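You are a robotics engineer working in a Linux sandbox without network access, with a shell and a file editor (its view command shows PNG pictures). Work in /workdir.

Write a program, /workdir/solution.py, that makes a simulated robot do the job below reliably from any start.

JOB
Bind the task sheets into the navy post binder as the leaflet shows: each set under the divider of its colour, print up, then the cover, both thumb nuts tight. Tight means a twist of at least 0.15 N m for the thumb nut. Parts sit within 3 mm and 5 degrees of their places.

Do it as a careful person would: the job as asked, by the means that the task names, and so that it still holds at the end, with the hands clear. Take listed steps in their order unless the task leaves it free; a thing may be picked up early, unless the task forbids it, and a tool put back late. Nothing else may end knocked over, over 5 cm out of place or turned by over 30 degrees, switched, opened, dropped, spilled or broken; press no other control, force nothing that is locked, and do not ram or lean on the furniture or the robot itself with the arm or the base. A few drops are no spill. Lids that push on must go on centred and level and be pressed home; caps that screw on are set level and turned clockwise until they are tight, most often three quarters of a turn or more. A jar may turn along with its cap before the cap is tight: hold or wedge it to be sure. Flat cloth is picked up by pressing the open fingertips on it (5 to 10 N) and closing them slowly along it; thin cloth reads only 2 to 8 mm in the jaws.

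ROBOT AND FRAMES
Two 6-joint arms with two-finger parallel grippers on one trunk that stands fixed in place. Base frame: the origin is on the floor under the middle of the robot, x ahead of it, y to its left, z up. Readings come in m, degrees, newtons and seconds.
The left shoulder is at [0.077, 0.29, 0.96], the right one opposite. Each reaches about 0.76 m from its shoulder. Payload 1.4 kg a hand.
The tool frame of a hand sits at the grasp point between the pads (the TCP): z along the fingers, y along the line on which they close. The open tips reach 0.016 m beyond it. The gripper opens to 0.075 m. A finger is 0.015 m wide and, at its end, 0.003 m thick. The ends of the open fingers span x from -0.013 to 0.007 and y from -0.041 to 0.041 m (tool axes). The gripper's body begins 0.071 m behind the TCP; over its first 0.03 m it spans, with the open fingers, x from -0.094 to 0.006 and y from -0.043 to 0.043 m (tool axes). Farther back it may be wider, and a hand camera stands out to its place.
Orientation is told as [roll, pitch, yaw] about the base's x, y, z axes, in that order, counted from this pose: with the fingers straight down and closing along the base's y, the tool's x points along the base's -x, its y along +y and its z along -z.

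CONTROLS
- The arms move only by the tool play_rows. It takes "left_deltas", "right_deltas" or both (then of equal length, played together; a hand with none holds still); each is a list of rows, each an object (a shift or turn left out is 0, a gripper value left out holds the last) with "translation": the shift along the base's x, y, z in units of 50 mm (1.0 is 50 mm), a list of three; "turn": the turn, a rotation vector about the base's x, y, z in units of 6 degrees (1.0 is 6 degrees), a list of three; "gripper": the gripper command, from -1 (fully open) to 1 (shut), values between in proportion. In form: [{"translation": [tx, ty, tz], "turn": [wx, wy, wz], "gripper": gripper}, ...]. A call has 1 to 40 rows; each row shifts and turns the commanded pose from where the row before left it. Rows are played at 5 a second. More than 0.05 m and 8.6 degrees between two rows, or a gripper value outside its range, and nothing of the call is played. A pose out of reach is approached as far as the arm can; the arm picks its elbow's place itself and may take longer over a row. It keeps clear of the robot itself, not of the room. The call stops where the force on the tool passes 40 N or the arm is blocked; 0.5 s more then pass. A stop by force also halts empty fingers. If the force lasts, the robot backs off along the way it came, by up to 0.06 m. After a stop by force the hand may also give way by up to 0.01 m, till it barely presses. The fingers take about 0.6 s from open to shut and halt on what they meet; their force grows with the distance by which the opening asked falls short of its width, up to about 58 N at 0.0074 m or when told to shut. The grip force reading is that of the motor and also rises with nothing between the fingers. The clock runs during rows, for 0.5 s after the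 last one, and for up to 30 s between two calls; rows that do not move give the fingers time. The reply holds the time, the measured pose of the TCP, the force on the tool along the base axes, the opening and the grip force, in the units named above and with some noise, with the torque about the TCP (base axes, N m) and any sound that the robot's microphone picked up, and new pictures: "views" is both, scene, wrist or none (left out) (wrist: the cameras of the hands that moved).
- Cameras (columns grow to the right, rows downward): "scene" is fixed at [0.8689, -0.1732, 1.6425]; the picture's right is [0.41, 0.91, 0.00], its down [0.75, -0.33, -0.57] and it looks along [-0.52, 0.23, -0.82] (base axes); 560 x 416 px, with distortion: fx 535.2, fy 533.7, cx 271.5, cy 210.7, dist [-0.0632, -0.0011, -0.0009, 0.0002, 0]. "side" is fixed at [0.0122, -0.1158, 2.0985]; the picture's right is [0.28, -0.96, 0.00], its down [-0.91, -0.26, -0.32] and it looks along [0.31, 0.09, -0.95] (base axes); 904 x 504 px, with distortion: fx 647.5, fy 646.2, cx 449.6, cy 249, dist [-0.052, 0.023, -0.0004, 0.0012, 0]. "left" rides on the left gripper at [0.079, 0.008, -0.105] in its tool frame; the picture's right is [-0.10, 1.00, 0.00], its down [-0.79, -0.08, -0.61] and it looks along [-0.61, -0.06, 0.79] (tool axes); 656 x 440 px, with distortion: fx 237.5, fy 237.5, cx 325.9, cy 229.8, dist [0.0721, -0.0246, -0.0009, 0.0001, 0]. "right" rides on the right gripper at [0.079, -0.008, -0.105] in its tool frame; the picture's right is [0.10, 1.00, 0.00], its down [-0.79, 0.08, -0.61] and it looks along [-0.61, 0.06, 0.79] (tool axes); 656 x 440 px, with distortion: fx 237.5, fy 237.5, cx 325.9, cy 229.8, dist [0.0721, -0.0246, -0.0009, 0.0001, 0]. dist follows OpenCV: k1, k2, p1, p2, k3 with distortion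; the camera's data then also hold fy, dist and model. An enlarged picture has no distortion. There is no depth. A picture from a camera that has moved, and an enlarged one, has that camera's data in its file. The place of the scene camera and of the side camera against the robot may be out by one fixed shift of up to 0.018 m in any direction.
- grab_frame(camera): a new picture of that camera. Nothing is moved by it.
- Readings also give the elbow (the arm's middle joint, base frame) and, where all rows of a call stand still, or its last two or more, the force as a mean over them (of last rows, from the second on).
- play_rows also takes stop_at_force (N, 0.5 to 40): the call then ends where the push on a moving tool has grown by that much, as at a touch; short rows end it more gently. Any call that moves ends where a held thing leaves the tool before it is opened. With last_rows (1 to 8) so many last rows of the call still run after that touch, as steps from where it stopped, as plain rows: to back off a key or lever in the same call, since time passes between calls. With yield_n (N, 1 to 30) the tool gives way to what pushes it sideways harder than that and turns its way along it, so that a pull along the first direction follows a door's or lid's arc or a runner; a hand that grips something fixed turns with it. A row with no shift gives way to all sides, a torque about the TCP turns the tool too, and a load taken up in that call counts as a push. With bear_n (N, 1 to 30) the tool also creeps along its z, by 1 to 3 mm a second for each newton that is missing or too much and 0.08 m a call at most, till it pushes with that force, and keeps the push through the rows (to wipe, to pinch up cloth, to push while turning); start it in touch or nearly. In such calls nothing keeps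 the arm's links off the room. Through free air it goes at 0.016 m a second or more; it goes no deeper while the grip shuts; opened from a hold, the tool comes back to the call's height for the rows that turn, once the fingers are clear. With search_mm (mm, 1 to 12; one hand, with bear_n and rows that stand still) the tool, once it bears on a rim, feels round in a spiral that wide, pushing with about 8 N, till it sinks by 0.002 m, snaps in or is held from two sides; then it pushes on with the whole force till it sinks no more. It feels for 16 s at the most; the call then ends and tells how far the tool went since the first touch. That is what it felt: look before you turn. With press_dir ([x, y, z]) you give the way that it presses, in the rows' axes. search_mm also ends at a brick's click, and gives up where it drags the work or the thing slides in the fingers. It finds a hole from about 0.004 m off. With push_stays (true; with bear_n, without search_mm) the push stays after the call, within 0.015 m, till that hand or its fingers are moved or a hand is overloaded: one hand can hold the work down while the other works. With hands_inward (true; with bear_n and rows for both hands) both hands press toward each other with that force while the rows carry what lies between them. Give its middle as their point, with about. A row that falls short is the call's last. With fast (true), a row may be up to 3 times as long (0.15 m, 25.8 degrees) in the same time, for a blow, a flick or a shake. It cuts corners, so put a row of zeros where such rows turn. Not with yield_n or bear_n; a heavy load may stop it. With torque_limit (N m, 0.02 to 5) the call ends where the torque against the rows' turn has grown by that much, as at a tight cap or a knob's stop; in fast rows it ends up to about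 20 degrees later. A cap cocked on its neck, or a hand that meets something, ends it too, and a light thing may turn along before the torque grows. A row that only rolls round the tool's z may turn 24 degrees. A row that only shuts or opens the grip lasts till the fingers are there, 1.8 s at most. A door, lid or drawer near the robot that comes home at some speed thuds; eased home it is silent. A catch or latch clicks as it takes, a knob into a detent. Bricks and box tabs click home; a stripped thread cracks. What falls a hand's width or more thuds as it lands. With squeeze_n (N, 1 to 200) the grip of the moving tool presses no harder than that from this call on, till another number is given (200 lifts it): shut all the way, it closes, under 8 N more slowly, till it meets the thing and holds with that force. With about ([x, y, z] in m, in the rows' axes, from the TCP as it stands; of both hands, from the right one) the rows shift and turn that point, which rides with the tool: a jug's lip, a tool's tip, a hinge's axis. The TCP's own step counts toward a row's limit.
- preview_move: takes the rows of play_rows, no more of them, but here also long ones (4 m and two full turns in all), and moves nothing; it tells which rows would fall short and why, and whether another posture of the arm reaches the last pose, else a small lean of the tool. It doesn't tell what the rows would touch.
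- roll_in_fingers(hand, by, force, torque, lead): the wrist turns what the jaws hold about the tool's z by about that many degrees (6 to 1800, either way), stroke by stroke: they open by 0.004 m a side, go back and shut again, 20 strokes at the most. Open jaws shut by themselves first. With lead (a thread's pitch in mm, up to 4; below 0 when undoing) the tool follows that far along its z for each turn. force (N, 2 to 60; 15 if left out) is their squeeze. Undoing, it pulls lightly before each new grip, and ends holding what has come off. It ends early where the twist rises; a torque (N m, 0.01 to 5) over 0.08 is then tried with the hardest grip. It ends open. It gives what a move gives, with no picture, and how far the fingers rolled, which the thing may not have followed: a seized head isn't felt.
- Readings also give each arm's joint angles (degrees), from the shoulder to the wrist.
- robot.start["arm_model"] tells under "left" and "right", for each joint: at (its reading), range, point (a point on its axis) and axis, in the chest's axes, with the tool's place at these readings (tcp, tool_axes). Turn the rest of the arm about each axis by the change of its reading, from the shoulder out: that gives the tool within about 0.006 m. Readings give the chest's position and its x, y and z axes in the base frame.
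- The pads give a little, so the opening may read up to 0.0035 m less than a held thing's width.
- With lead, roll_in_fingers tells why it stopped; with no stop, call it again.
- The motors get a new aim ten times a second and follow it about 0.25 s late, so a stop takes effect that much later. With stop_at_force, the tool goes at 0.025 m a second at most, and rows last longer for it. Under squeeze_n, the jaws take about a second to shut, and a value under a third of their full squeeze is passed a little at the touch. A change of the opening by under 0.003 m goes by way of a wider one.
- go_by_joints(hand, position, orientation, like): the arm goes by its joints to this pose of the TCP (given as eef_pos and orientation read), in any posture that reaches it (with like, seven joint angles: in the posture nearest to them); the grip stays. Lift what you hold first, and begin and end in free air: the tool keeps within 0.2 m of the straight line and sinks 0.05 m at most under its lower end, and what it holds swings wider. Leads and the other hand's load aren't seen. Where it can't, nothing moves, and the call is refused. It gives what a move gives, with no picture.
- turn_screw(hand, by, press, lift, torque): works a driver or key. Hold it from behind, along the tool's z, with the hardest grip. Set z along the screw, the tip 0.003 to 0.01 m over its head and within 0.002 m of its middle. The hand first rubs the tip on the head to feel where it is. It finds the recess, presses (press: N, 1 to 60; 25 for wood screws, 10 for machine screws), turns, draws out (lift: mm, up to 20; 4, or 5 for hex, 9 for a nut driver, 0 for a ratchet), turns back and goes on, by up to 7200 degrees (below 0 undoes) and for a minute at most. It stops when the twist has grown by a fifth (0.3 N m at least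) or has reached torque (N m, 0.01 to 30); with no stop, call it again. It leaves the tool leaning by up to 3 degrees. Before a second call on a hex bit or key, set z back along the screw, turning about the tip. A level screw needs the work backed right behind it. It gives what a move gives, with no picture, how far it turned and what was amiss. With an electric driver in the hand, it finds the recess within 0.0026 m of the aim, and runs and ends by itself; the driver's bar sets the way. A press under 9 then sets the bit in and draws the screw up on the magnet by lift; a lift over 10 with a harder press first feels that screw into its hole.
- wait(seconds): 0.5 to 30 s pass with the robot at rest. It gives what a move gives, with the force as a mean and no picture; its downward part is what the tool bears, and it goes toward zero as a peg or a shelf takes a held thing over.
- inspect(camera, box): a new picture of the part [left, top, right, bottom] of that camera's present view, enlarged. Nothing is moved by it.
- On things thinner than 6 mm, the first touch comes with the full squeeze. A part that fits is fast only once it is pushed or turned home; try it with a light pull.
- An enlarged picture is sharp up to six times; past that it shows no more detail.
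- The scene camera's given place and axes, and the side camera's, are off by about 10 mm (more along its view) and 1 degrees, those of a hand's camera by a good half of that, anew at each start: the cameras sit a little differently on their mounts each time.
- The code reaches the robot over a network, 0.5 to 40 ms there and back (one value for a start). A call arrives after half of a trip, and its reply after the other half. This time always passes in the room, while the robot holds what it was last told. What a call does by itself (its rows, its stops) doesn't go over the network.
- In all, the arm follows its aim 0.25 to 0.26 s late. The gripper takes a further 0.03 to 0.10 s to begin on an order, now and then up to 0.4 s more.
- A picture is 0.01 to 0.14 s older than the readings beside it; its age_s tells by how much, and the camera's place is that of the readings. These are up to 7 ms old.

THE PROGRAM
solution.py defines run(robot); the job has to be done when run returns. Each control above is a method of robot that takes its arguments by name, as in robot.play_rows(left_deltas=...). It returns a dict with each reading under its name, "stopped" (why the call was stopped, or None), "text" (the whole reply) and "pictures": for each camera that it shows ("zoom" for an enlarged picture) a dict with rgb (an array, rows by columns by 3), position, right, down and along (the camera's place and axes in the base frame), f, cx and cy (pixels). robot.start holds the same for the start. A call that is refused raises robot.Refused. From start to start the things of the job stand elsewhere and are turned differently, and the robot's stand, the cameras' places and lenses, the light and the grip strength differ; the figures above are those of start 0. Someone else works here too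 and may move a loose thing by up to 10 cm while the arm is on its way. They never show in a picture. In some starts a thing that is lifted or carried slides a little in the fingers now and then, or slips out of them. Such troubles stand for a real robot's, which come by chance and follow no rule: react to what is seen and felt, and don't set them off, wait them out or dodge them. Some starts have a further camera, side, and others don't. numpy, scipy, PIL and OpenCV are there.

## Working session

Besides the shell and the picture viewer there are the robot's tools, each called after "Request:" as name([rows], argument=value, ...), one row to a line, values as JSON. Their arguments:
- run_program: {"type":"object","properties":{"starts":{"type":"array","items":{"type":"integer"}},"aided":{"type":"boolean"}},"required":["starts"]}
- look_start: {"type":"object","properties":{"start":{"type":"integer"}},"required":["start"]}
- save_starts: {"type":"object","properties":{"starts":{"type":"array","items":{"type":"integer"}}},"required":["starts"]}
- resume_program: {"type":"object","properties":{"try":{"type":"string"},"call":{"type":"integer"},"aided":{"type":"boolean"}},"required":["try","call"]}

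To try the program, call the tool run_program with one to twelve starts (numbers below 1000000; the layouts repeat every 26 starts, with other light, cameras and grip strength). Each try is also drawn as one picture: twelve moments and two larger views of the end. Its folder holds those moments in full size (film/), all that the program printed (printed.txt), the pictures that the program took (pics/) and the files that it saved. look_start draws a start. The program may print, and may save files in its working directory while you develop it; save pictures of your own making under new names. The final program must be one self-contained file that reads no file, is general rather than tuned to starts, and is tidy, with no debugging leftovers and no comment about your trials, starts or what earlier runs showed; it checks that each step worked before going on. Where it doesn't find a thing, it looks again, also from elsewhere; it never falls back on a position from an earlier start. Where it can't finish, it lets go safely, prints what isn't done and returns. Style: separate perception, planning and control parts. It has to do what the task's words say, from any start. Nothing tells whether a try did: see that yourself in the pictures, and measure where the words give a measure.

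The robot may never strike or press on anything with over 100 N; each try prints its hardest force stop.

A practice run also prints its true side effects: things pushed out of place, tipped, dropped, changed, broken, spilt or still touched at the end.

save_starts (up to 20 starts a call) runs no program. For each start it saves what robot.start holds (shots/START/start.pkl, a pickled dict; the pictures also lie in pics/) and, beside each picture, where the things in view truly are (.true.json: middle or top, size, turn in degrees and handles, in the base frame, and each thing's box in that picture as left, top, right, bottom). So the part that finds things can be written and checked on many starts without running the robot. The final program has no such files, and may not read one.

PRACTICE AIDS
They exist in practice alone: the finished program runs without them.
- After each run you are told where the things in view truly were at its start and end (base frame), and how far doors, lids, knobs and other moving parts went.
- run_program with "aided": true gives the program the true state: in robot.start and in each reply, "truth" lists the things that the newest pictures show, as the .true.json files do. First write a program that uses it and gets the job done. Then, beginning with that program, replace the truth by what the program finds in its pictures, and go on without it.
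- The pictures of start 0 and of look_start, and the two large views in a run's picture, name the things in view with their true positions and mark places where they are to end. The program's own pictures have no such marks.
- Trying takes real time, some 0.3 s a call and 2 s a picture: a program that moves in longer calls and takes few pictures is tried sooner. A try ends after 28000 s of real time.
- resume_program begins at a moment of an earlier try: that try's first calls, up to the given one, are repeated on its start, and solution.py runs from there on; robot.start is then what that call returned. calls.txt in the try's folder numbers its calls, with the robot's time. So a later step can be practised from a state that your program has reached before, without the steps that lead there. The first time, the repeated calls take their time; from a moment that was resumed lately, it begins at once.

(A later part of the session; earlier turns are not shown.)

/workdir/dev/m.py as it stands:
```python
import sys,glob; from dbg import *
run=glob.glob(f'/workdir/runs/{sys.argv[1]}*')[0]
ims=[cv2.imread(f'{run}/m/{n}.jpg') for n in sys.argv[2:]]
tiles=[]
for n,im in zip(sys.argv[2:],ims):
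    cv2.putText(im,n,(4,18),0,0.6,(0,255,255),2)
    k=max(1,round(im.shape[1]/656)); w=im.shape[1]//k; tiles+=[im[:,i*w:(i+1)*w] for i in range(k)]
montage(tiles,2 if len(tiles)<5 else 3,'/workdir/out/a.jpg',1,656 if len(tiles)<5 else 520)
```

Request:
run_program(starts=[136,137,138,139,140,141,142,143,144,145,146,147])

```text
start 136: the program ran to its end; ended at 841 s after 529 calls; force stops 0; side effects: none; picture: runs/032_start136/film.png
truly, at the start (base frame, m): navy post binder middle [0.407, 0.198, 0.767], turned 168.0 degrees; yellow task sheet set middle [0.436, -0.127, 0.83], turned -91.0 degrees; yellow divider middle [0.434, -0.219, 0.837], turned 89.0 degrees; pink task sheet set middle [0.435, -0.189, 0.83], turned -91.0 degrees; pink divider middle [0.438, -0.033, 0.837], turned 89.0 degrees; blue task sheet set middle [0.437, -0.065, 0.83], turned -91.0 degrees; blue divider middle [0.435, -0.157, 0.837], turned 89.0 degrees; navy binder cover middle [0.437, -0.096, 0.841], turned -91.0 degrees; thumb nut middle [0.3, -0.051, 0.757], turned -4.0 degrees; thumb nut middle [0.398, -0.391, 0.757], turned -100.0 degrees; desk sorter middle [0.437, -0.104, 0.776], turned -91.0 degrees; glue stick cap middle [0.59, -0.19, 0.831], turned -90.0 degrees; glue stick middle [0.59, -0.19, 0.793], turned -90.0 degrees; highlighter middle [0.562, -0.363, 0.759], turned 177.0 degrees; marker pen middle [0.602, -0.353, 0.759], turned 3.0 degrees; binder leaflet middle [0.675, 0.11, 0.883], turned -90.0 degrees
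truly, at the end (base frame, m): navy post binder middle [0.428, 0.39, 0.767], turned -102.0 degrees; yellow task sheet set middle [0.428, 0.395, 0.756], turned -102.0 degrees; yellow divider middle [0.426, 0.388, 0.759], turned -102.0 degrees; pink task sheet set middle [0.428, 0.395, 0.763], turned -102.0 degrees; blue divider middle [0.426, 0.388, 0.772], turned -102.0 degrees; navy binder cover middle [0.427, 0.39, 0.775], turned -102.0 degrees; thumb nut middle [0.481, 0.447, 0.783], turned 71.0 degrees; thumb nut middle [0.403, 0.464, 0.783], turned -15.0 degrees; highlighter cap middle [0.559, -0.411, 0.759], turned 178.0 degrees; highlighter middle [0.562, -0.363, 0.759], turned 177.0 degrees; marker pen cap middle [0.604, -0.401, 0.759], turned 2.0 degrees; marker pen middle [0.602, -0.353, 0.759], turned 3.0 degrees; glue stick cap middle [0.59, -0.19, 0.831], turned -90.0 degrees
truly, parts that move: stapler arm turns from 0 (shut) to 9 (open) degrees: -0 at the start, -0 to -0 on the way, -0 at the end
The binder is complete.
calls 529 clock 840.7

start 137: the program ran to its end; ended at 883 s after 587 calls; force stops 0; side effects: none; picture: runs/032_start137/film.png
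truly, at the start (base frame, m): navy post binder middle [0.379, 0.25, 0.767], turned 66.0 degrees; yellow task sheet set middle [0.372, -0.129, 0.83], turned -90.0 degrees; yellow divider middle [0.373, -0.221, 0.837], turned 90.0 degrees; pink task sheet set middle [0.373, -0.191, 0.83], turned -90.0 degrees; pink divider middle [0.372, -0.035, 0.837], turned 90.0 degrees; blue task sheet set middle [0.372, -0.067, 0.83], turned -90.0 degrees; blue divider middle [0.372, -0.159, 0.837], turned 90.0 degrees; navy binder cover middle [0.372, -0.098, 0.841], turned -90.0 degrees; thumb nut middle [0.458, 0.08, 0.757], turned 65.0 degrees; thumb nut middle [0.227, 0.092, 0.757], turned 112.0 degrees; highlighter cap middle [0.509, -0.361, 0.759], turned 178.0 degrees; highlighter middle [0.512, -0.313, 0.759], turned 177.0 degrees; marker pen cap middle [0.554, -0.351, 0.759], turned 2.0 degrees; binder leaflet middle [0.63, 0.155, 0.883], turned -90.0 degrees; marker pen middle [0.552, -0.303, 0.759], turned 3.0 degrees; desk sorter middle [0.372, -0.106, 0.776], turned -90.0 degrees
truly, at the end (base frame, m): navy post binder middle [0.363, 0.424, 0.767], turned -75.0 degrees; yellow task sheet set middle [0.361, 0.428, 0.756], turned -75.0 degrees; yellow divider middle [0.363, 0.421, 0.759], turned -75.0 degrees; pink task sheet set middle [0.361, 0.428, 0.763], turned -75.0 degrees; pink divider middle [0.363, 0.421, 0.766], turned -75.0 degrees; blue task sheet set middle [0.362, 0.428, 0.769], turned -75.0 degrees; blue divider middle [0.363, 0.421, 0.772], turned -75.0 degrees; navy binder cover middle [0.363, 0.423, 0.775], turned -75.0 degrees; thumb nut middle [0.307, 0.478, 0.783], turned 165.0 degrees; thumb nut middle [0.384, 0.499, 0.783], turned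 -92.0 degrees; highlighter cap middle [0.509, -0.361, 0.759], turned 178.0 degrees; highlighter middle [0.512, -0.313, 0.759], turned 177.0 degrees; marker pen cap middle [0.554, -0.351, 0.759], turned 2.0 degrees; marker pen middle [0.552, -0.303, 0.759], turned 3.0 degrees; desk sorter middle [0.372, -0.106, 0.776], turned -90.0 degrees; glue stick cap middle [0.54, -0.14, 0.831], turned -90.0 degrees
truly, parts that move: stapler arm turns from 0 (shut) to 9 (open) degrees: -0 at the start, -0 to -0 on the way, -0 at the end
Trying again: the navy binder cover slipped out of the fingers.
Trying again: the navy binder cover slipped out of the fingers.
The binder is complete.
calls 587 clock 882.6

start 138: the program ran to its end; ended at 558 s after 484 calls; force stops 0; side effects: none; picture: runs/032_start138/film.png
truly, at the start (base frame, m): navy post binder middle [0.462, 0.224, 0.767], turned 178.0 degrees; yellow task sheet set middle [0.47, -0.173, 0.83], turned -90.0 degrees; yellow divider middle [0.47, -0.265, 0.837], turned 90.0 degrees; pink task sheet set middle [0.47, -0.235, 0.83], turned -90.0 degrees; pink divider middle [0.47, -0.079, 0.837], turned 90.0 degrees; blue task sheet set middle [0.47, -0.111, 0.83], turned -90.0 degrees; blue divider middle [0.47, -0.203, 0.837], turned 90.0 degrees; navy binder cover middle [0.47, -0.142, 0.841], turned -90.0 degrees; thumb nut middle [0.578, 0.0, 0.757], turned -48.0 degrees; thumb nut middle [0.56, -0.359, 0.757], turned -91.0 degrees; highlighter cap middle [0.609, -0.411, 0.759], turned 178.0 degrees; desk sorter middle [0.47, -0.15, 0.776], turned -90.0 degrees; highlighter middle [0.612, -0.363, 0.759], turned 177.0 degrees
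truly, at the end (base frame, m): navy post binder middle [0.45, 0.367, 0.767], turned -108.0 degrees; yellow task sheet set middle [0.451, 0.371, 0.756], turned -108.0 degrees; yellow divider middle [0.449, 0.364, 0.759], turned -108.0 degrees; pink task sheet set middle [0.451, 0.371, 0.763], turned -108.0 degrees; pink divider middle [0.449, 0.364, 0.766], turned -108.0 degrees; blue task sheet set middle [0.452, 0.371, 0.769], turned -109.0 degrees; blue divider middle [0.449, 0.364, 0.772], turned -108.0 degrees; navy binder cover middle [0.496, 0.09, 0.759], turned -95.0 degrees; thumb nut middle [0.578, 0.0, 0.757], turned -48.0 degrees; thumb nut middle [0.56, -0.359, 0.757], turned -91.0 degrees; highlighter cap middle [0.609, -0.411, 0.759], turned 178.0 degrees; desk sorter middle [0.47, -0.15, 0.776], turned -90.0 degrees; highlighter middle [0.612, -0.363, 0.759], turned 177.0 degrees
Trying again: the navy binder cover does not go onto the posts.
Trying again: the navy binder cover does not go onto the posts.
Trying again: the navy binder cover does not go onto the posts.
Trying again: the navy binder cover does not go onto the posts.
Trying again: the navy binder cover does not go onto the posts.
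Stopped: the navy binder cover does not go onto the posts.
Not done: the navy binder cover is not bound; the nut of post 1 is not tight; the nut of post 2 is not tight.
calls 484 clock 558.1

start 139: the program ran to its end; ended at 964 s after 641 calls; force stops 0; side effects: none; picture: runs/032_start139/film.png
truly, at the start (base frame, m): navy post binder middle [0.416, 0.25, 0.767], turned 126.0 degrees; yellow task sheet set middle [0.403, -0.122, 0.83], turned -99.0 degrees; yellow divider middle [0.4, -0.213, 0.837], turned 88.0 degrees; pink task sheet set middle [0.401, -0.184, 0.83], turned -99.0 degrees; pink divider middle [0.406, -0.027, 0.837], turned 88.0 degrees; blue task sheet set middle [0.405, -0.06, 0.83], turned -99.0 degrees; blue divider middle [0.402, -0.151, 0.837], turned 88.0 degrees; navy binder cover middle [0.404, -0.091, 0.841], turned -99.0 degrees; thumb nut middle [0.298, 0.04, 0.76], turned 20.0 degrees; thumb nut middle [0.417, 0.018, 0.763], turned -106.0 degrees; desk sorter middle [0.404, -0.099, 0.776], turned -92.0 degrees; highlighter cap middle [0.559, -0.361, 0.759], turned 178.0 degrees; highlighter middle [0.562, -0.313, 0.759], turned 177.0 degrees; binder leaflet middle [0.68, 0.155, 0.883], turned -90.0 degrees; marker pen cap middle [0.604, -0.351, 0.759], turned 2.0 degrees; marker pen middle [0.602, -0.303, 0.759], turned 3.0 degrees
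truly, at the end (base frame, m): navy post binder middle [0.431, 0.393, 0.767], turned -107.0 degrees; navy binder cover middle [0.43, 0.393, 0.775], turned -107.0 degrees; thumb nut middle [0.488, 0.446, 0.783], turned 14.0 degrees; thumb nut middle [0.412, 0.469, 0.783], turned -106.0 degrees; highlighter cap middle [0.559, -0.361, 0.759], turned 178.0 degrees; highlighter middle [0.562, -0.313, 0.759], turned 177.0 degrees; marker pen cap middle [0.604, -0.351, 0.759], turned 2.0 degrees; marker pen middle [0.602, -0.303, 0.759], turned 3.0 degrees; desk sorter middle [0.404, -0.099, 0.776], turned -92.0 degrees
truly, parts that move: stapler arm turns from 0 (shut) to 9 (open) degrees: -0 at the start, -0 to -0 on the way, -0 at the end
Trying again: the pink task sheet set slipped out of the fingers.
Trying again: the blue task sheet set slipped out of the fingers.
The binder is complete.
calls 641 clock 963.7

start 140: the program ran to its end; ended at 802 s after 502 calls; force stops 0; side effects: none; picture: runs/032_start140/film.png
truly, at the start (base frame, m): navy post binder middle [0.459, 0.339, 0.767], turned -112.0 degrees; yellow task sheet set middle [0.473, -0.025, 0.83], turned -97.0 degrees; yellow divider middle [0.474, -0.116, 0.837], turned 91.0 degrees; pink task sheet set middle [0.474, -0.087, 0.83], turned -97.0 degrees; pink divider middle [0.472, 0.07, 0.837], turned 91.0 degrees; blue task sheet set middle [0.472, 0.037, 0.83], turned -97.0 degrees; blue divider middle [0.474, -0.054, 0.837], turned 91.0 degrees; navy binder cover middle [0.473, 0.006, 0.841], turned -96.0 degrees; thumb nut middle [0.431, 0.116, 0.763], turned -111.0 degrees; thumb nut middle [0.517, 0.148, 0.757], turned -7.0 degrees; desk sorter middle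 [0.473, -0.002, 0.776], turned -89.0 degrees; highlighter cap middle [0.609, -0.261, 0.759], turned 178.0 degrees; highlighter middle [0.612, -0.213, 0.759], turned 177.0 degrees; marker pen cap middle [0.654, -0.251, 0.759], turned 2.0 degrees
truly, at the end (base frame, m): navy post binder middle [0.448, 0.394, 0.767], turned -110.0 degrees; yellow task sheet set middle [0.449, 0.399, 0.756], turned -110.0 degrees; yellow divider middle [0.447, 0.392, 0.759], turned -110.0 degrees; pink task sheet set middle [0.449, 0.399, 0.763], turned -110.0 degrees; pink divider middle [0.447, 0.392, 0.766], turned -110.0 degrees; blue task sheet set middle [0.449, 0.399, 0.769], turned -110.0 degrees; blue divider middle [0.447, 0.392, 0.772], turned -110.0 degrees; navy binder cover middle [0.448, 0.394, 0.775], turned -110.0 degrees; thumb nut middle [0.509, 0.443, 0.783], turned -94.0 degrees; thumb nut middle [0.434, 0.471, 0.783], turned -47.0 degrees; highlighter cap middle [0.609, -0.261, 0.759], turned 178.0 degrees
truly, parts that move: stapler arm turns from 0 (shut) to 9 (open) degrees: -0 at the start, -0 to -0 on the way, -0 at the end
The binder is complete.
calls 502 clock 802.1

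start 141: the program ran to its end; ended at 910 s after 551 calls; force stops 0; side effects: none; picture: runs/032_start141/film.png
truly, at the start (base frame, m): navy post binder middle [0.446, 0.109, 0.767], turned 82.0 degrees; yellow task sheet set middle [0.459, -0.24, 0.83], turned -77.0 degrees; yellow divider middle [0.461, -0.332, 0.837], turned 92.0 degrees; pink task sheet set middle [0.461, -0.302, 0.83], turned -77.0 degrees; pink divider middle [0.456, -0.146, 0.837], turned 92.0 degrees; blue task sheet set middle [0.457, -0.178, 0.83], turned -77.0 degrees; blue divider middle [0.46, -0.27, 0.837], turned 92.0 degrees; navy binder cover middle [0.458, -0.209, 0.841], turned -78.0 degrees; thumb nut middle [0.517, -0.106, 0.763], turned 75.0 degrees; thumb nut middle [0.491, -0.038, 0.757], turned -104.0 degrees; desk sorter middle [0.458, -0.217, 0.776], turned -88.0 degrees; binder leaflet middle [0.688, 0.06, 0.883], turned -89.0 degrees; highlighter cap middle [0.609, -0.461, 0.759], turned 178.0 degrees
truly, at the end (base frame, m): navy post binder middle [0.434, 0.387, 0.767], turned -83.0 degrees; yellow task sheet set middle [0.433, 0.392, 0.756], turned -84.0 degrees; yellow divider middle [0.434, 0.385, 0.759], turned -84.0 degrees; pink task sheet set middle [0.433, 0.392, 0.763], turned -84.0 degrees; pink divider middle [0.434, 0.385, 0.766], turned -83.0 degrees; blue task sheet set middle [0.433, 0.392, 0.769], turned -83.0 degrees; blue divider middle [0.434, 0.385, 0.772], turned -83.0 degrees; navy binder cover middle [0.434, 0.387, 0.775], turned -83.0 degrees; thumb nut middle [0.387, 0.449, 0.783], turned -169.0 degrees; thumb nut middle [0.466, 0.459, 0.783], turned -57.0 degrees; desk sorter middle [0.458, -0.217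, 0.776], turned -88.0 degrees; highlighter cap middle [0.609, -0.461, 0.759], turned 178.0 degrees; highlighter middle [0.612, -0.413, 0.759], turned 177.0 degrees; glue stick cap middle [0.64, -0.24, 0.831], turned -90.0 degrees; marker pen middle [0.652, -0.403, 0.759], turned 3.0 degrees; marker pen cap middle [0.654, -0.451, 0.759], turned 2.0 degrees
truly, parts that move: stapler arm turns from 0 (shut) to 9 (open) degrees: -0 at the start, -0 to -0 on the way, -0 at the end
The binder is complete.
calls 551 clock 910.4

start 142: the program ran to its end; ended at 856 s after 522 calls; force stops 0; side effects: none; picture: runs/032_start142/film.png
truly, at the start (base frame, m): navy post binder middle [0.46, 0.259, 0.767], turned -165.0 degrees; yellow task sheet set middle [0.463, -0.084, 0.83], turned -102.0 degrees; yellow divider middle [0.456, -0.175, 0.837], turned 86.0 degrees; pink task sheet set middle [0.458, -0.146, 0.83], turned -102.0 degrees; pink divider middle [0.47, 0.01, 0.837], turned 86.0 degrees; blue task sheet set middle [0.467, -0.022, 0.83], turned -102.0 degrees; blue divider middle [0.46, -0.114, 0.837], turned 86.0 degrees; navy binder cover middle [0.465, -0.053, 0.841], turned -101.0 degrees; thumb nut middle [0.392, 0.074, 0.763], turned -17.0 degrees; thumb nut middle [0.581, 0.069, 0.76], turned -114.0 degrees; desk sorter middle [0.464, -0.061, 0.776], turned -94.0 degrees; highlighter cap middle [0.61, -0.311, 0.759], turned 178.0 degrees; binder leaflet middle [0.72, 0.204, 0.883], turned -89.0 degrees; glue stick cap middle [0.64, -0.09, 0.831], turned -90.0 degrees; highlighter middle [0.612, -0.263, 0.759], turned 177.0 degrees
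truly, at the end (base frame, m): navy post binder middle [0.451, 0.368, 0.767], turned -107.0 degrees; yellow task sheet set middle [0.452, 0.372, 0.756], turned -107.0 degrees; yellow divider middle [0.45, 0.366, 0.759], turned -107.0 degrees; pink task sheet set middle [0.452, 0.372, 0.763], turned -107.0 degrees; navy binder cover middle [0.451, 0.367, 0.775], turned -107.0 degrees; thumb nut middle [0.509, 0.42, 0.783], turned 51.0 degrees; thumb nut middle [0.582, 0.068, 0.76], turned -109.0 degrees; highlighter cap middle [0.61, -0.311, 0.759], turned 178.0 degrees
truly, parts that move: stapler arm turns from 0 (shut) to 9 (open) degrees: -0 at the start, -0 to -0 on the way, -0 at the end
Trying again: no loose thumb nut is to be found within reach.
Trying again: no loose thumb nut is to be found within reach.
Trying again: no loose thumb nut is to be found within reach.
Trying again: no loose thumb nut is to be found within reach.
Trying again: no loose thumb nut is to be found within reach.
Stopped: no loose thumb nut is to be found within reach.
Not done: the nut of post 1 is not tight.
calls 522 clock 855.7

start 143: the program ran to its end; ended at 220 s after 94 calls; force stops 0; side effects: none; picture: runs/032_start143/film.png
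truly, at the start (base frame, m): navy post binder middle [0.435, 0.371, 0.767], turned 163.0 degrees; yellow task sheet set middle [0.442, -0.009, 0.83], turned -93.0 degrees; yellow divider middle [0.445, -0.1, 0.837], turned 91.0 degrees; pink task sheet set middle [0.444, -0.07, 0.83], turned -93.0 degrees; pink divider middle [0.44, 0.086, 0.837], turned 91.0 degrees; blue task sheet set middle [0.441, 0.053, 0.83], turned -93.0 degrees; blue divider middle [0.443, -0.038, 0.837], turned 91.0 degrees; navy binder cover middle [0.442, 0.022, 0.841], turned -92.0 degrees; thumb nut middle [0.417, 0.145, 0.763], turned 177.0 degrees; thumb nut middle [0.347, 0.192, 0.757], turned -15.0 degrees; highlighter cap middle [0.559, -0.261, 0.759], turned 178.0 degrees; desk sorter middle [0.442, 0.014, 0.776], turned -89.0 degrees; highlighter middle [0.562, -0.213, 0.759], turned 177.0 degrees; marker pen cap middle [0.604, -0.251, 0.759], turned 2.0 degrees; binder leaflet middle [0.68, 0.255, 0.883], turned -90.0 degrees; marker pen middle [0.602, -0.203, 0.759], turned 3.0 degrees
truly, at the end (base frame, m): navy post binder middle [0.392, 0.34, 0.767], turned -103.0 degrees; yellow task sheet set middle [0.429, 0.413, 0.783], turned -90.0 degrees; yellow divider middle [0.445, -0.1, 0.837], turned 91.0 degrees; pink task sheet set middle [0.444, -0.07, 0.83], turned -93.0 degrees; pink divider middle [0.44, 0.084, 0.837], turned 91.0 degrees; blue task sheet set middle [0.441, 0.053, 0.83], turned -93.0 degrees; blue divider middle [0.443, -0.038, 0.837], turned 91.0 degrees; navy binder cover middle [0.442, 0.022, 0.841], turned -93.0 degrees; thumb nut middle [0.417, 0.145, 0.763], turned 177.0 degrees; thumb nut middle [0.347, 0.192, 0.757], turned -15.0 degrees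; highlighter cap middle [0.559, -0.261, 0.759], turned 178.0 degrees; highlighter middle [0.562, -0.213, 0.759], turned 177.0 degrees; marker pen cap middle [0.604, -0.251, 0.759], turned 2.0 degrees
Trying again: no free way for the arm.
Trying again: no free way for the arm.
Trying again: no free way for the arm.
Trying again: no free way for the arm.
Trying again: no free way for the arm.
Stopped: no free way for the arm.
Not done: the yellow task sheet set is not bound; the yellow divider is not bound; the pink task sheet set is not bound; the pink divider is not bound; the blue task sheet set is not bound; the blue divider is not bound; the navy binder cover is not bound; the nut of post 1 is not tight; the nut of post 2 is not tight.
calls 94 clock 220.5

start 144: the program ran to its end; ended at 806 s after 521 calls; force stops 0; side effects: none; picture: runs/032_start144/film.png
truly, at the start (base frame, m): navy post binder middle [0.433, 0.225, 0.767], turned -176.0 degrees; yellow task sheet set middle [0.415, -0.198, 0.83], turned -94.0 degrees; yellow divider middle [0.408, -0.289, 0.837], turned 86.0 degrees; pink task sheet set middle [0.411, -0.26, 0.83], turned -94.0 degrees; pink divider middle [0.423, -0.104, 0.837], turned 86.0 degrees; blue task sheet set middle [0.42, -0.136, 0.83], turned -94.0 degrees; blue divider middle [0.413, -0.227, 0.837], turned 86.0 degrees; navy binder cover middle [0.418, -0.167, 0.841], turned -94.0 degrees; thumb nut middle [0.366, 0.027, 0.757], turned 175.0 degrees; thumb nut middle [0.466, 0.06, 0.757], turned -177.0 degrees; highlighter cap middle [0.559, -0.411, 0.759], turned 178.0 degrees; binder leaflet middle [0.669, 0.104, 0.883], turned -89.0 degrees; desk sorter middle [0.417, -0.175,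 0.776], turned -94.0 degrees; highlighter middle [0.562, -0.363, 0.759], turned 177.0 degrees; marker pen cap middle [0.604, -0.401, 0.759], turned 2.0 degrees; marker pen middle [0.602, -0.353, 0.759], turned 3.0 degrees
truly, at the end (base frame, m): navy post binder middle [0.418, 0.403, 0.767], turned -99.0 degrees; yellow task sheet set middle [0.418, 0.408, 0.756], turned -99.0 degrees; yellow divider middle [0.417, 0.401, 0.759], turned -99.0 degrees; pink task sheet set middle [0.418, 0.408, 0.763], turned -99.0 degrees; pink divider middle [0.417, 0.401, 0.766], turned -99.0 degrees; blue task sheet set middle [0.418, 0.408, 0.769], turned -99.0 degrees; blue divider middle [0.417, 0.401, 0.772], turned -99.0 degrees; navy binder cover middle [0.417, 0.403, 0.775], turned -99.0 degrees; thumb nut middle [0.467, 0.463, 0.783], turned -133.0 degrees; thumb nut middle [0.388, 0.476, 0.783], turned -119.0 degrees; highlighter cap middle [0.559, -0.411, 0.759], turned 178.0 degrees; highlighter middle [0.562, -0.363, 0.759], turned 177.0 degrees; desk sorter middle [0.417, -0.175, 0.776], turned -94.0 degrees; marker pen cap middle [0.604, -0.401, 0.759], turned 2.0 degrees; marker pen middle [0.602, -0.353, 0.759], turned 3.0 degrees; glue stick cap middle [0.59, -0.19, 0.831], turned -90.0 degrees
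truly, parts that move: stapler arm turns from 0 (shut) to 9 (open) degrees: -0 at the start, -0 to -0 on the way, -0 at the end
The binder is complete.
calls 521 clock 806.5

start 145: the program ran to its end; ended at 850 s after 552 calls; force stops 0; side effects: none; picture: runs/032_start145/film.png
truly, at the start (base frame, m): navy post binder middle [0.47, 0.106, 0.767], turned -106.0 degrees; yellow task sheet set middle [0.47, -0.223, 0.83], turned -90.0 degrees; yellow divider middle [0.47, -0.315, 0.837], turned 90.0 degrees; pink task sheet set middle [0.47, -0.285, 0.83], turned -90.0 degrees; pink divider middle [0.47, -0.129, 0.837], turned 90.0 degrees; blue task sheet set middle [0.47, -0.161, 0.83], turned -90.0 degrees; blue divider middle [0.47, -0.253, 0.837], turned 90.0 degrees; navy binder cover middle [0.47, -0.192, 0.841], turned -90.0 degrees; thumb nut middle [0.447, -0.38, 0.757], turned -134.0 degrees; thumb nut middle [0.421, -0.044, 0.757], turned 28.0 degrees; desk sorter middle [0.47, -0.2, 0.776], turned -90.0 degrees; glue stick cap middle [0.64, -0.24, 0.831], turned -90.0 degrees; glue stick middle [0.64, -0.24, 0.793], turned -90.0 degrees; highlighter middle [0.612, -0.413, 0.759], turned 177.0 degrees; highlighter cap middle [0.61, -0.461, 0.759], turned 178.0 degrees; marker pen middle [0.652, -0.403, 0.759], turned 3.0 degrees
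truly, at the end (base frame, m): navy post binder middle [0.481, 0.365, 0.767], turned -107.0 degrees; yellow task sheet set middle [0.481, 0.369, 0.756], turned -107.0 degrees; yellow divider middle [0.479, 0.363, 0.759], turned -107.0 degrees; pink task sheet set middle [0.481, 0.369, 0.763], turned -107.0 degrees; navy binder cover middle [0.48, 0.365, 0.775], turned -107.0 degrees; thumb nut middle [0.463, 0.441, 0.783], turned -105.0 degrees; thumb nut middle [0.539, 0.417, 0.783], turned 106.0 degrees; desk sorter middle [0.47, -0.2, 0.776], turned -90.0 degrees; highlighter cap middle [0.61, -0.461, 0.759], turned 178.0 degrees; highlighter middle [0.612, -0.413, 0.759], turned 177.0 degrees
truly, parts that move: stapler arm turns from 0 (shut) to 9 (open) degrees: -0 at the start, -0 to -0 on the way, -0 at the end
The binder is complete.
calls 552 clock 850.1

start 146: the program ran to its end; ended at 831 s after 513 calls; force stops 0; side effects: none; picture: runs/032_start146/film.png
truly, at the start (base frame, m): navy post binder middle [0.508, 0.15, 0.767], turned -166.0 degrees; yellow task sheet set middle [0.47, -0.223, 0.83], turned -90.0 degrees; yellow divider middle [0.47, -0.315, 0.837], turned 90.0 degrees; pink task sheet set middle [0.47, -0.285, 0.83], turned -90.0 degrees; pink divider middle [0.47, -0.129, 0.837], turned 90.0 degrees; blue task sheet set middle [0.47, -0.161, 0.83], turned -90.0 degrees; blue divider middle [0.47, -0.253, 0.837], turned 90.0 degrees; navy binder cover middle [0.47, -0.192, 0.841], turned -90.0 degrees; thumb nut middle [0.498, -0.027, 0.757], turned -5.0 degrees; thumb nut middle [0.354, 0.028, 0.757], turned -162.0 degrees; desk sorter middle [0.47, -0.2, 0.776], turned -90.0 degrees; binder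 leaflet middle [0.73, 0.055, 0.883], turned -90.0 degrees
truly, at the end (base frame, m): navy post binder middle [0.468, 0.379, 0.767], turned -113.0 degrees; yellow task sheet set middle [0.47, 0.384, 0.756], turned -113.0 degrees; yellow divider middle [0.467, 0.377, 0.759], turned -113.0 degrees; pink task sheet set middle [0.469, 0.383, 0.763], turned -113.0 degrees; pink divider middle [0.467, 0.377, 0.766], turned -113.0 degrees; blue task sheet set middle [0.469, 0.383, 0.769], turned -113.0 degrees; blue divider middle [0.467, 0.377, 0.772], turned -113.0 degrees; navy binder cover middle [0.468, 0.379, 0.775], turned -113.0 degrees; thumb nut middle [0.458, 0.456, 0.783], turned 77.0 degrees; thumb nut middle [0.531, 0.425, 0.783], turned -116.0 degrees; desk sorter middle [0.47, -0.2, 0.776], turned -90.0 degrees; highlighter cap middle [0.609, -0.461, 0.759], turned 178.0 degrees; highlighter middle [0.612, -0.413, 0.759], turned 177.0 degrees; glue stick cap middle [0.64, -0.24, 0.831], turned -90.0 degrees
truly, parts that move: stapler arm turns from 0 (shut) to 9 (open) degrees: -0 at the start, -0 to -0 on the way, -0 at the end
The binder is complete.
calls 513 clock 831.0

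start 147: the program ran to its end; ended at 821 s after 519 calls; force stops 0; side effects: none; picture: runs/032_start147/film.png
truly, at the start (base frame, m): navy post binder middle [0.455, 0.327, 0.767], turned 163.0 degrees; yellow task sheet set middle [0.47, -0.073, 0.83], turned -90.0 degrees; yellow divider middle [0.47, -0.165, 0.837], turned 90.0 degrees; pink task sheet set middle [0.47, -0.135, 0.83], turned -90.0 degrees; pink divider middle [0.47, 0.021, 0.837], turned 90.0 degrees; blue task sheet set middle [0.47, -0.011, 0.83], turned -90.0 degrees; blue divider middle [0.47, -0.103, 0.837], turned 90.0 degrees; navy binder cover middle [0.47, -0.042, 0.841], turned -90.0 degrees; thumb nut middle [0.515, 0.128, 0.757], turned -142.0 degrees; thumb nut middle [0.371, 0.123, 0.757], turned 133.0 degrees; highlighter cap middle [0.609, -0.311, 0.759], turned 178.0 degrees; desk sorter middle [0.47, -0.05, 0.776], turned -90.0 degrees; highlighter middle [0.612, -0.263, 0.759], turned 177.0 degrees; marker pen cap middle [0.654, -0.301, 0.759], turned 2.0 degrees
truly, at the end (base frame, m): navy post binder middle [0.418, 0.405, 0.767], turned -107.0 degrees; yellow task sheet set middle [0.419, 0.41, 0.756], turned -107.0 degrees; yellow divider middle [0.417, 0.403, 0.759], turned -107.0 degrees; pink task sheet set middle [0.419, 0.41, 0.763], turned -107.0 degrees; pink divider middle [0.417, 0.403, 0.766], turned -107.0 degrees; blue task sheet set middle [0.419, 0.41, 0.769], turned -107.0 degrees; blue divider middle [0.417, 0.403, 0.772], turned -107.0 degrees; navy binder cover middle [0.417, 0.405, 0.775], turned -107.0 degrees; thumb nut middle [0.399, 0.481, 0.783], turned -77.0 degrees; thumb nut middle [0.476, 0.458,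 0.783], turned -172.0 degrees; highlighter cap middle [0.609, -0.311, 0.759], turned 178.0 degrees
truly, parts that move: stapler arm turns from 0 (shut) to 9 (open) degrees: -0 at the start, -0 to -0 on the way, -0 at the end
The binder is complete.
calls 519 clock 821.1
```

```bash
cd /workdir/runs; grep -n "bind_sheet navy" 032_start138/log.txt | head -1; awk '/bind_sheet navy/{f=1} f' 032_start138/log.txt | cut -c1-170 | head -75
```

```text
278: 254  353.2  > bind_sheet navy binder cover
 254  353.2  > bind_sheet navy binder cover
 254  353.2   > watch_posts
 254  353.2   > take_sheet navy binder cover
 257  360.4    m69 right sorter: True 0.98 0.98 256 d [-0.1 -0.9 -1.7  0.1  0.2 -0.2]
 257  360.4    m70 right navy binder cover: True 1.00 0.99 178 d [-0.1  0.3  0.4 -0.1  0.2  0. ]
 260  364.5    > shut 0.001 0.005
 261  365.4     = True right 2.3 F 4
 262  367.6   > present_sheet navy binder cover
 262  367.6    > watch_posts
 265  374.2    m71 left navy binder cover: True 0.90 0.86 499 d [-3.  11.1 11.1  1.2  1.5 -0.2]
 265  374.2    m72 left binder: True 0.63 0.62 327 d [ 0.6 -0.3 -0.7 -0.2 -0.1  0.1]
 265  374.2   > thread navy binder cover
 268  377.2    m73 left navy binder cover: True 0.95 0.95 473 d [-1.3  1.9  5.3  0.1  0.4 -0.1]
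 268  377.2    holes [[-1.9, 0.3, 16.1], [-2.4, 0.3, 16.4]] F [-4.3, -9.2, 5.3]
 269  378.4    holes [[-0.5, -0.6, 12.6], [-0.7, -0.6, 12.7]] F [3.4, 4.6, -3.8]
 270  379.2    holes [[0.1, -0.4, 12.4], [0.2, -0.4, 12.5]] F [4.5, 7.8, -5.3]
 271  379.9    holes [[0.3, 0.1, 11.2], [0.4, 0.1, 11.2]] F [-0.6, -3.5, 0.2]
 272  380.7    holes [[0.4, 0.6, 10.7], [0.4, 0.6, 10.5]] F [-3.0, -4.1, 1.8]
 273  381.4    holes [[-0.1, 0.1, 10.0], [-0.1, 0.1, 9.7]] F [-0.4, -2.7, 0.4]
 274  382.1    holes [[-0.2, 0.8, 9.1], [-0.1, 0.8, 8.9]] F [-3.2, -5.4, 3.6]
 275  382.9    holes [[-0.7, -0.1, 8.0], [-0.7, -0.1, 8.2]] F [0.8, -0.4, 2.3]
 276  383.7    holes [[-0.4, 0.4, 7.9], [-0.3, 0.4, 8.0]] F [1.4, 1.4, 0.5]
 277  384.4    holes [[-0.5, -0.5, 7.5], [-0.5, -0.5, 7.7]] F [2.0, 1.2, -0.9]
 278  385.2    holes [[0.4, -0.2, 6.9], [0.4, -0.2, 7.1]] F [1.9, 2.8, 0.5]
 279  385.9    holes [[0.1, 0.5, 6.3], [0.1, 0.5, 6.4]] F [-2.4, -5.6, 4.1]
 280  386.7    holes [[-0.7, 0.2, 5.1], [-0.7, 0.2, 5.2]] F [-4.2, -7.8, 4.9]
 281  387.4    holes [[-0.5, -0.0, 4.1], [-0.5, -0.0, 4.3]] F [-2.8, -4.0, 5.5]
 282  388.2    holes [[-0.0, 0.1, 3.8], [-0.1, 0.1, 3.8]] F [0.7, 1.4, 2.9]
 283  388.9    holes [[0.0, -0.4, 3.1], [-0.0, -0.4, 3.1]] F [-3.4, -5.7, 6.4]
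 284  389.7    holes [[0.2, -0.1, 3.3], [0.2, -0.1, 3.2]] F [0.1, 1.5, 2.8]
 285  390.4    holes [[-0.8, -0.0, 2.6], [-0.8, -0.0, 2.4]] F [-3.1, -6.4, 5.8]
 286  391.2    holes [[-0.2, -0.2, 3.0], [-0.2, -0.2, 2.9]] F [4.2, 5.7, -2.2]
 287  391.9    holes [[-0.2, -0.2, 3.0], [-0.2, -0.2, 2.9]] F [2.1, 4.2, -2.3]
 288  392.7    holes [[-0.2, -0.2, 3.0], [-0.2, -0.2, 2.9]] F [1.4, 2.9, -0.6]
 289  393.4    holes [[-0.2, -0.2, 3.0], [-0.2, -0.2, 2.9]] F [2.5, 5.0, -1.0]
 290  394.2    holes [[0.1, 0.8, 1.8], [0.2, 0.8, 1.7]] F [-0.4, -1.2, 0.7]
 291  394.9    holes [[-0.5, 0.3, 0.4], [-0.4, 0.3, 0.3]] F [-0.6, -1.4, 3.9]
 292  395.7    holes [[-0.1, -0.3, -0.4], [-0.2, -0.3, -0.6]] F [-3.5, -5.0, 6.8]
 293  396.4    holes [[0.0, -0.4, -0.9], [-0.0, -0.4, -1.1]] F [0.4, 0.7, 4.8]
 296  397.2    m74 left navy binder cover: True 0.96 0.96 466 d [-0.9 -0.1 12.3  0.7  2.5  0.1]
 296  397.2    holes [[-2.0, -0.4, 10.0], [-2.2, -0.4, 10.8]] F [-1.8, -3.3, 6.3]
 297  398.5    ! the navy binder cover does not go onto the posts
 297  398.5   ! the navy binder cover does not go onto the posts
 297  398.5  PRINT Trying again: the navy binder cover does not go onto the posts.
 297  398.5  > back_off
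 298  399.8  snap bind_sheet
 298  399.8  > bind_sheet navy binder cover
 298  399.8   > present_sheet navy binder cover
 298  399.8    > watch_posts
 301  401.6    m75 left navy binder cover: True 0.92 0.92 437 d [ 0.2 -3.1  0.4 -0.4 -0.2  0.1]
 301  401.6    m76 left binder: True 0.69 0.68 326 d [ 0.8 -0.6 -0.9 -0.4 -0.1 -0.5]
 301  401.6   > thread navy binder cover
 304  405.0    m77 left navy binder cover: True 0.97 0.97 468 d [-0.6  5.   5.   0.1 -0.1 -0.2]
 304  405.0    holes [[-2.0, 5.0, 21.9], [-2.1, 5.0, 22.5]] F [-3.9, -7.4, 3.8]
 305  406.2    holes [[-1.4, 1.8, 17.5], [-1.5, 1.8, 17.5]] F [0.0, 0.0, 1.1]
 306  406.9    holes [[0.7, 0.6, 13.2], [0.6, 0.6, 13.2]] F [0.5, 0.7, 1.3]
 307  407.7    holes [[1.3, -0.4, 11.1], [1.1, -0.4, 11.0]] F [-0.2, -2.0, 1.6]
 308  408.4    holes [[1.0, 0.1, 10.0], [1.3, 0.1, 10.2]] F [-3.9, -6.2, 4.6]
 309  409.2    holes [[0.4, 0.1, 10.5], [0.5, 0.1, 10.6]] F [-3.8, -5.5, 2.0]
 310  409.9    holes [[-0.4, 0.1, 9.6], [-0.3, 0.1, 9.6]] F [-2.7, -5.3, 3.1]
 311  410.7    holes [[-0.5, 1.5, 9.4], [-0.3, 1.5, 9.3]] F [1.5, 2.4, 0.0]
 312  411.4    holes [[-0.1, 1.0, 8.8], [0.1, 1.0, 8.7]] F [-0.7, 0.8, 1.7]
 313  412.2    holes [[-0.1, 0.2, 8.7], [0.0, 0.2, 8.5]] F [0.0, 1.2, 0.6]
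 314  412.9    holes [[0.1, 1.1, 7.8], [0.3, 1.1, 7.7]] F [-0.6, -0.9, 3.3]
 315  413.7    holes [[-0.2, -0.9, 7.5], [-0.2, -0.9, 7.4]] F [-3.2, -3.7, 3.1]
 316  414.4    holes [[-0.2, 0.7, 6.7], [-0.1, 0.7, 6.8]] F [-4.4, -8.9, 5.0]
 317  415.2    holes [[-0.2, 1.0, 6.6], [-0.1, 1.0, 6.7]] F [2.4, 4.8, -2.2]
 318  415.9    holes [[0.0, -0.6, 6.1], [0.0, -0.6, 6.1]] F [1.2, 2.1, -0.2]
 319  416.7    holes [[0.0, -0.6, 6.1], [0.0, -0.6, 6.1]] F [-0.5, -3.3, 3.5]
 320  417.4    holes [[-0.0, 0.1, 5.4], [-0.1, 0.1, 5.4]] F [-3.4, -6.5, 3.3]
 321  418.2    holes [[-0.4, 0.2, 4.5], [-0.4, 0.2, 4.6]] F [-4.4, -5.8, 4.4]
 322  418.9    holes [[-0.5, 0.1, 4.8], [-0.6, 0.1, 4.7]] F [-0.1, -0.8, 2.6]
 323  419.7    holes [[-0.5, 0.1, 3.9], [-0.5, 0.1, 3.9]] F [-3.3, -5.3, 5.0]
 324  420.4    holes [[-0.1, -0.2, 3.3], [-0.2, -0.2, 3.3]] F [1.5, 0.6, 3.1]
 325  421.2    holes [[-0.2, -0.5, 3.0], [-0.3, -0.5, 2.9]] F [-0.4, -0.8, 3.8]
```

```bash
cd /workdir/runs; grep -v "holes\|  m[0-9]" 032_start143/log.txt | cut -c1-190 | sed -n 18,90p
```

```text
  15   13.8    = (0.28, 0.605) 
  17   13.8   > look_at right [0.454, -0.033, 0.85]
  18   18.3    = True 
  19   18.3   > look_at right [0.446, -0.043, 0.85]
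  20   21.8    = True 
  23   21.8  snap bind_sheet
  23   21.8  > bind_sheet yellow task sheet set
  23   21.8   > watch_posts
  23   21.8    > turn_binder
  30   39.4     > shut 0.002 0.007
  31   40.3      = True left 4.3 F 4
  34   49.8     > look_at left [0.421, 0.381, 0.75]
  35   51.4      = True 
  36   51.4     > find left binder
  36   51.4      > find_binder left
  37   51.4       spot left binder 0.76 [ 384.9  384.3  750.    -0.    -0.  -135.5]
  39   51.4       = True 
  39   51.4    > turn_binder
  47   65.6     > shut 0.002 0.007
  48   66.5      = True left 4.0 F 3
  51   72.8     > look_at left [0.402, 0.341, 0.75]
  52   75.9      = True 
  53   75.9    > look_at left [0.424, 0.383, 0.78]
  54   78.6     = True 
  56   78.6   > take_sheet yellow task sheet set
  61   88.5    > shut 0.003 0.006
  62   89.5     = True right 4.0 F 3
  63   94.2   > present_sheet yellow task sheet set
  63   94.2    > watch_posts
  66  105.2    snap hand_over
  66  105.2    > hand_over yellow task sheet set right
  69  116.5     > look_at left [0.362, 0.051, 1.165]
  69  116.5      = False 
  72  127.7     > take_hold left yellow task sheet set .
  72  127.7      > shut 0.003 0.006
  73  128.8       = True left 4.3 F 1
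  75  131.5    snap hand_over
  75  131.5    > hand_over yellow task sheet set left
  77  140.4     > look_at right [0.361, -0.049, 1.158]
  77  140.4      = False 
  80  150.5     > take_hold right yellow task sheet set .
  80  150.5      > shut 0.003 0.006
  81  151.5       = True right 4.0 F 3
  83  154.2    > watch_posts
  83  154.2     > look_at left [0.424, 0.383, 0.78]
  84  160.9      = True 
  86  160.9    ! no free way for the arm
  86  160.9   ! no free way for the arm
  86  160.9  PRINT Trying again: no free way for the arm.
  86  160.9  > back_off
  86  160.9  snap bind_sheet
  86  160.9  > bind_sheet yellow task sheet set
  86  160.9   > present_sheet yellow task sheet set
  86  160.9    > watch_posts
  86  160.9    ! no free way for the arm
  86  160.9   ! no free way for the arm
  86  160.9  PRINT Trying again: no free way for the arm.
  86  160.9  > back_off
  86  160.9  snap bind_sheet
  86  160.9  > bind_sheet yellow task sheet set
  86  160.9   > present_sheet yellow task sheet set
  86  160.9    > watch_posts
  86  160.9    ! no free way for the arm
  86  160.9   ! no free way for the arm
  86  160.9  PRINT Trying again: no free way for the arm.
  86  160.9  > back_off
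  86  160.9  snap bind_sheet
  86  160.9  > bind_sheet yellow task sheet set
  86  160.9   > present_sheet yellow task sheet set
  86  160.9    > watch_posts
  86  160.9    ! no free way for the arm
  86  160.9   ! no free way for the arm
  86  160.9  PRINT Trying again: no free way for the arm.
```

```bash
cd /workdir/dev; export OMP_NUM_THREADS=1 OPENBLAS_NUM_THREADS=1; awk '/bind_sheet yellow task/{f=1} f' ../runs/032_start138/log.txt | grep -A1 "  m[0-9]* left [a-z]* [a-z]* *[a-z]* *[a-z]*:" | grep -v "^--\|binder:\|sorter" | cut -c1-150 | head -90; python3 m.py 032_start138 73 74 77 78
```

```text
  51   78.3    m21 left yellow task sheet set: True 0.94 0.94 406 d [ 0.   7.8  0.   0.3  0.4 -0.1]
  54   81.7    m23 left yellow task sheet set: True 0.95 0.95 391 d [-0.4  2.3 -1.1 -0.2 -0.2 -0. ]
  54   81.7    holes [[0.4, -1.7, 12.5], [-0.1, -1.7, 12.4]] F [-3.4, -9.1, 3.7]
  69   91.8    m24 left yellow task sheet set: True 1.00 1.00 335 d [ 0.1 -0.9  0.4 -0.3  0.4  0.1]
  69   91.8    holes [[0.6, -0.6, -6.2], [0.5, -0.6, -6.8]] F [-1.0, -1.4, 2.2]
  84  126.8    m28 left yellow divider: True 0.97 0.97 423 d [-1.4  7.1 -1.4  0.2 -0.1 -0.1]
  87  130.2    m30 left yellow divider: True 0.95 0.95 423 d [-0.2  1.  -0.3 -0.1  0.4 -0.1]
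  87  130.2    holes [[-0.6, 1.5, 15.0], [-0.6, 1.5, 15.2]] F [-2.8, -6.1, 2.0]
  99  138.2    m31 left yellow divider: True 0.95 0.94 357 d [-0.4 -0.6  0.4 -0.1  0.  -0.1]
  99  138.2    holes [[0.2, -0.4, -7.9], [0.3, -0.4, -8.1]] F [-2.8, -6.4, 4.1]
 114  172.2    m35 left pink task sheet set: True 1.00 1.00 399 d [-2.1  7.4 -2.4  0.5  0.2 -0.2]
 117  175.3    m37 left pink task sheet set: True 1.00 0.99 401 d [ 0.5  1.5 -0.2 -0.1  0.1 -0. ]
 117  175.3    holes [[1.2, 1.8, 13.2], [1.2, 1.8, 13.1]] F [-3.0, -7.9, 3.3]
 128  182.5    m38 left pink task sheet set: True 1.00 0.99 331 d [-0.3  0.7 -1.1 -0.2  0.1  0. ]
 128  182.5    holes [[-0.0, 0.1, -6.8], [0.2, 0.1, -7.0]] F [-4.1, -7.9, 4.8]
 145  211.9    m42 left pink divider: True 0.91 0.85 452 d [-0.6  6.9 -1.4  0.6  0.3 -0.2]
 148  215.3    m44 left pink divider: True 0.79 0.77 450 d [ 0.7  1.8  1.9 -0.2  0.7  0.1]
 148  215.3    holes [[-0.1, 1.6, 15.6], [-0.4, 1.6, 15.5]] F [-3.7, -8.8, 4.7]
 161  223.9    m45 left pink divider: True 0.90 0.90 378 d [-0.5  0.4 -0.2 -0.3  0.2  0.1]
 161  223.9    holes [[0.4, 0.3, -6.6], [0.6, 0.3, -7.0]] F [-4.1, -6.7, 4.9]
 176  251.1    m49 left blue task sheet set: True 0.98 0.98 408 d [-1.1  8.7 -0.7  0.7  0.2 -0.2]
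 179  254.2    m51 left blue task sheet set: True 0.98 0.98 391 d [-0.2  0.7  0.  -0.   0.1  0.1]
 179  254.2    holes [[0.6, -0.6, 14.3], [0.0, -0.6, 14.5]] F [-3.5, -6.4, 2.6]
 192  263.0    m52 left blue task sheet set: True 0.78 0.78 354 d [-0.  -3.2  1.2  0.8 -0.4 -0.3]
 192  263.0    holes [[0.3, -2.7, -7.2], [0.6, -2.7, -6.1]] F [-1.7, -5.1, 3.9]
 207  295.4    m56 left blue divider: True 0.98 0.94 475 d [-1.4  8.7 -0.1  0.4  0.6  0.1]
 210  298.5    m58 left blue divider: True 0.96 0.93 455 d [-0.2  0.9  0.  -0.1 -0.  -0. ]
 210  298.5    holes [[0.0, -1.7, 13.7], [-0.4, -1.7, 13.9]] F [-3.1, -6.6, 2.4]
 219  304.6    m59 left blue divider: True 0.96 0.92 411 d [-0.3 -0.9  0.8 -0.4  0.1  0.1]
 219  304.6    holes [[0.6, -0.6, -6.0], [0.6, -0.7, -6.6]] F [-4.3, -9.1, 6.0]
 265  374.2    m71 left navy binder cover: True 0.90 0.86 499 d [-3.  11.1 11.1  1.2  1.5 -0.2]
 268  377.2    m73 left navy binder cover: True 0.95 0.95 473 d [-1.3  1.9  5.3  0.1  0.4 -0.1]
 268  377.2    holes [[-1.9, 0.3, 16.1], [-2.4, 0.3, 16.4]] F [-4.3, -9.2, 5.3]
 296  397.2    m74 left navy binder cover: True 0.96 0.96 466 d [-0.9 -0.1 12.3  0.7  2.5  0.1]
 296  397.2    holes [[-2.0, -0.4, 10.0], [-2.2, -0.4, 10.8]] F [-1.8, -3.3, 6.3]
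 301  401.6    m75 left navy binder cover: True 0.92 0.92 437 d [ 0.2 -3.1  0.4 -0.4 -0.2  0.1]
 304  405.0    m77 left navy binder cover: True 0.97 0.97 468 d [-0.6  5.   5.   0.1 -0.1 -0.2]
 304  405.0    holes [[-2.0, 5.0, 21.9], [-2.1, 5.0, 22.5]] F [-3.9, -7.4, 3.8]
 332  425.0    m78 left navy binder cover: True 0.98 0.97 462 d [-0.8 -0.3  9.6  0.9  1.7  0. ]
 332  425.0    holes [[-2.0, 0.1, 10.6], [-2.1, 0.1, 11.7]] F [1.8, 4.3, -1.5]
 337  429.5    m79 left navy binder cover: True 0.98 0.98 433 d [ 0.4 -1.4  0.  -0.7 -0.8 -0.1]
 340  432.7    m81 left navy binder cover: True 0.94 0.94 467 d [-0.4  3.8  4.  -0.   0.3 -0.1]
 340  432.7    holes [[-0.1, 4.1, 22.2], [-0.3, 4.1, 22.5]] F [-3.3, -5.9, 3.5]
 368  452.7    m82 left navy binder cover: True 0.96 0.96 467 d [-0.5  0.9 10.1  0.8  1.8 -0.1]
 368  452.7    holes [[-1.6, 0.9, 11.2], [-1.6, 0.9, 12.2]] F [-1.5, -0.7, 5.8]
 373  456.9    m83 left navy binder cover: True 0.96 0.95 447 d [ 0.7  1.1 -0.3 -0.5 -0.9 -0.2]
 376  460.3    m85 left navy binder cover: True 0.97 0.97 465 d [-0.6  1.1  1.2  0.  -0.2 -0. ]
 376  460.3    holes [[-1.2, -1.5, 12.6], [-1.6, -1.5, 12.4]] F [1.8, 3.8, -3.2]
 404  480.3    m86 left navy binder cover: True 0.97 0.96 462 d [-0.2 -0.3 10.3  0.7  2.3  0.1]
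 404  480.3    holes [[-1.9, -1.1, 11.2], [-2.2, -1.1, 12.2]] F [1.4, 1.1, 2.0]
 409  484.6    m87 left navy binder cover: True 0.97 0.97 419 d [-0.5 -3.  -2.3 -0.7 -1.   0.2]
 412  488.0    m89 left navy binder cover: True 0.94 0.92 462 d [-0.2  3.6  2.7 -0.   0.  -0.2]
 412  488.0    holes [[0.3, 7.0, 22.6], [1.1, 7.0, 23.2]] F [-3.4, -7.8, 4.1]
 440  508.2    m90 left navy binder cover: True 0.96 0.96 470 d [-0.2 -0.7  8.2  0.7  1.9 -0.1]
 440  508.2    holes [[-1.8, 0.1, 10.7], [-1.8, 0.1, 11.6]] F [-3.3, -5.2, 6.3]
 445  512.7    m91 left navy binder cover: True 0.97 0.97 435 d [ 1.   0.  -2.9 -0.6 -0.8 -0.1]
 448  516.1    m93 left navy binder cover: True 0.92 0.92 474 d [-1.   1.7  2.4  0.2 -0.3 -0. ]
 448  516.1    holes [[-1.1, 5.0, 20.7], [-0.8, 5.0, 21.1]] F [-4.8, -9.3, 4.9]
 476  536.1    m94 left navy binder cover: True 0.96 0.95 470 d [-0.6 -1.   7.8  0.5  1.7  0.1]
 476  536.1    holes [[-1.7, 0.5, 11.6], [-1.8, 0.5, 12.3]] F [-2.3, -4.3, 4.7]
```

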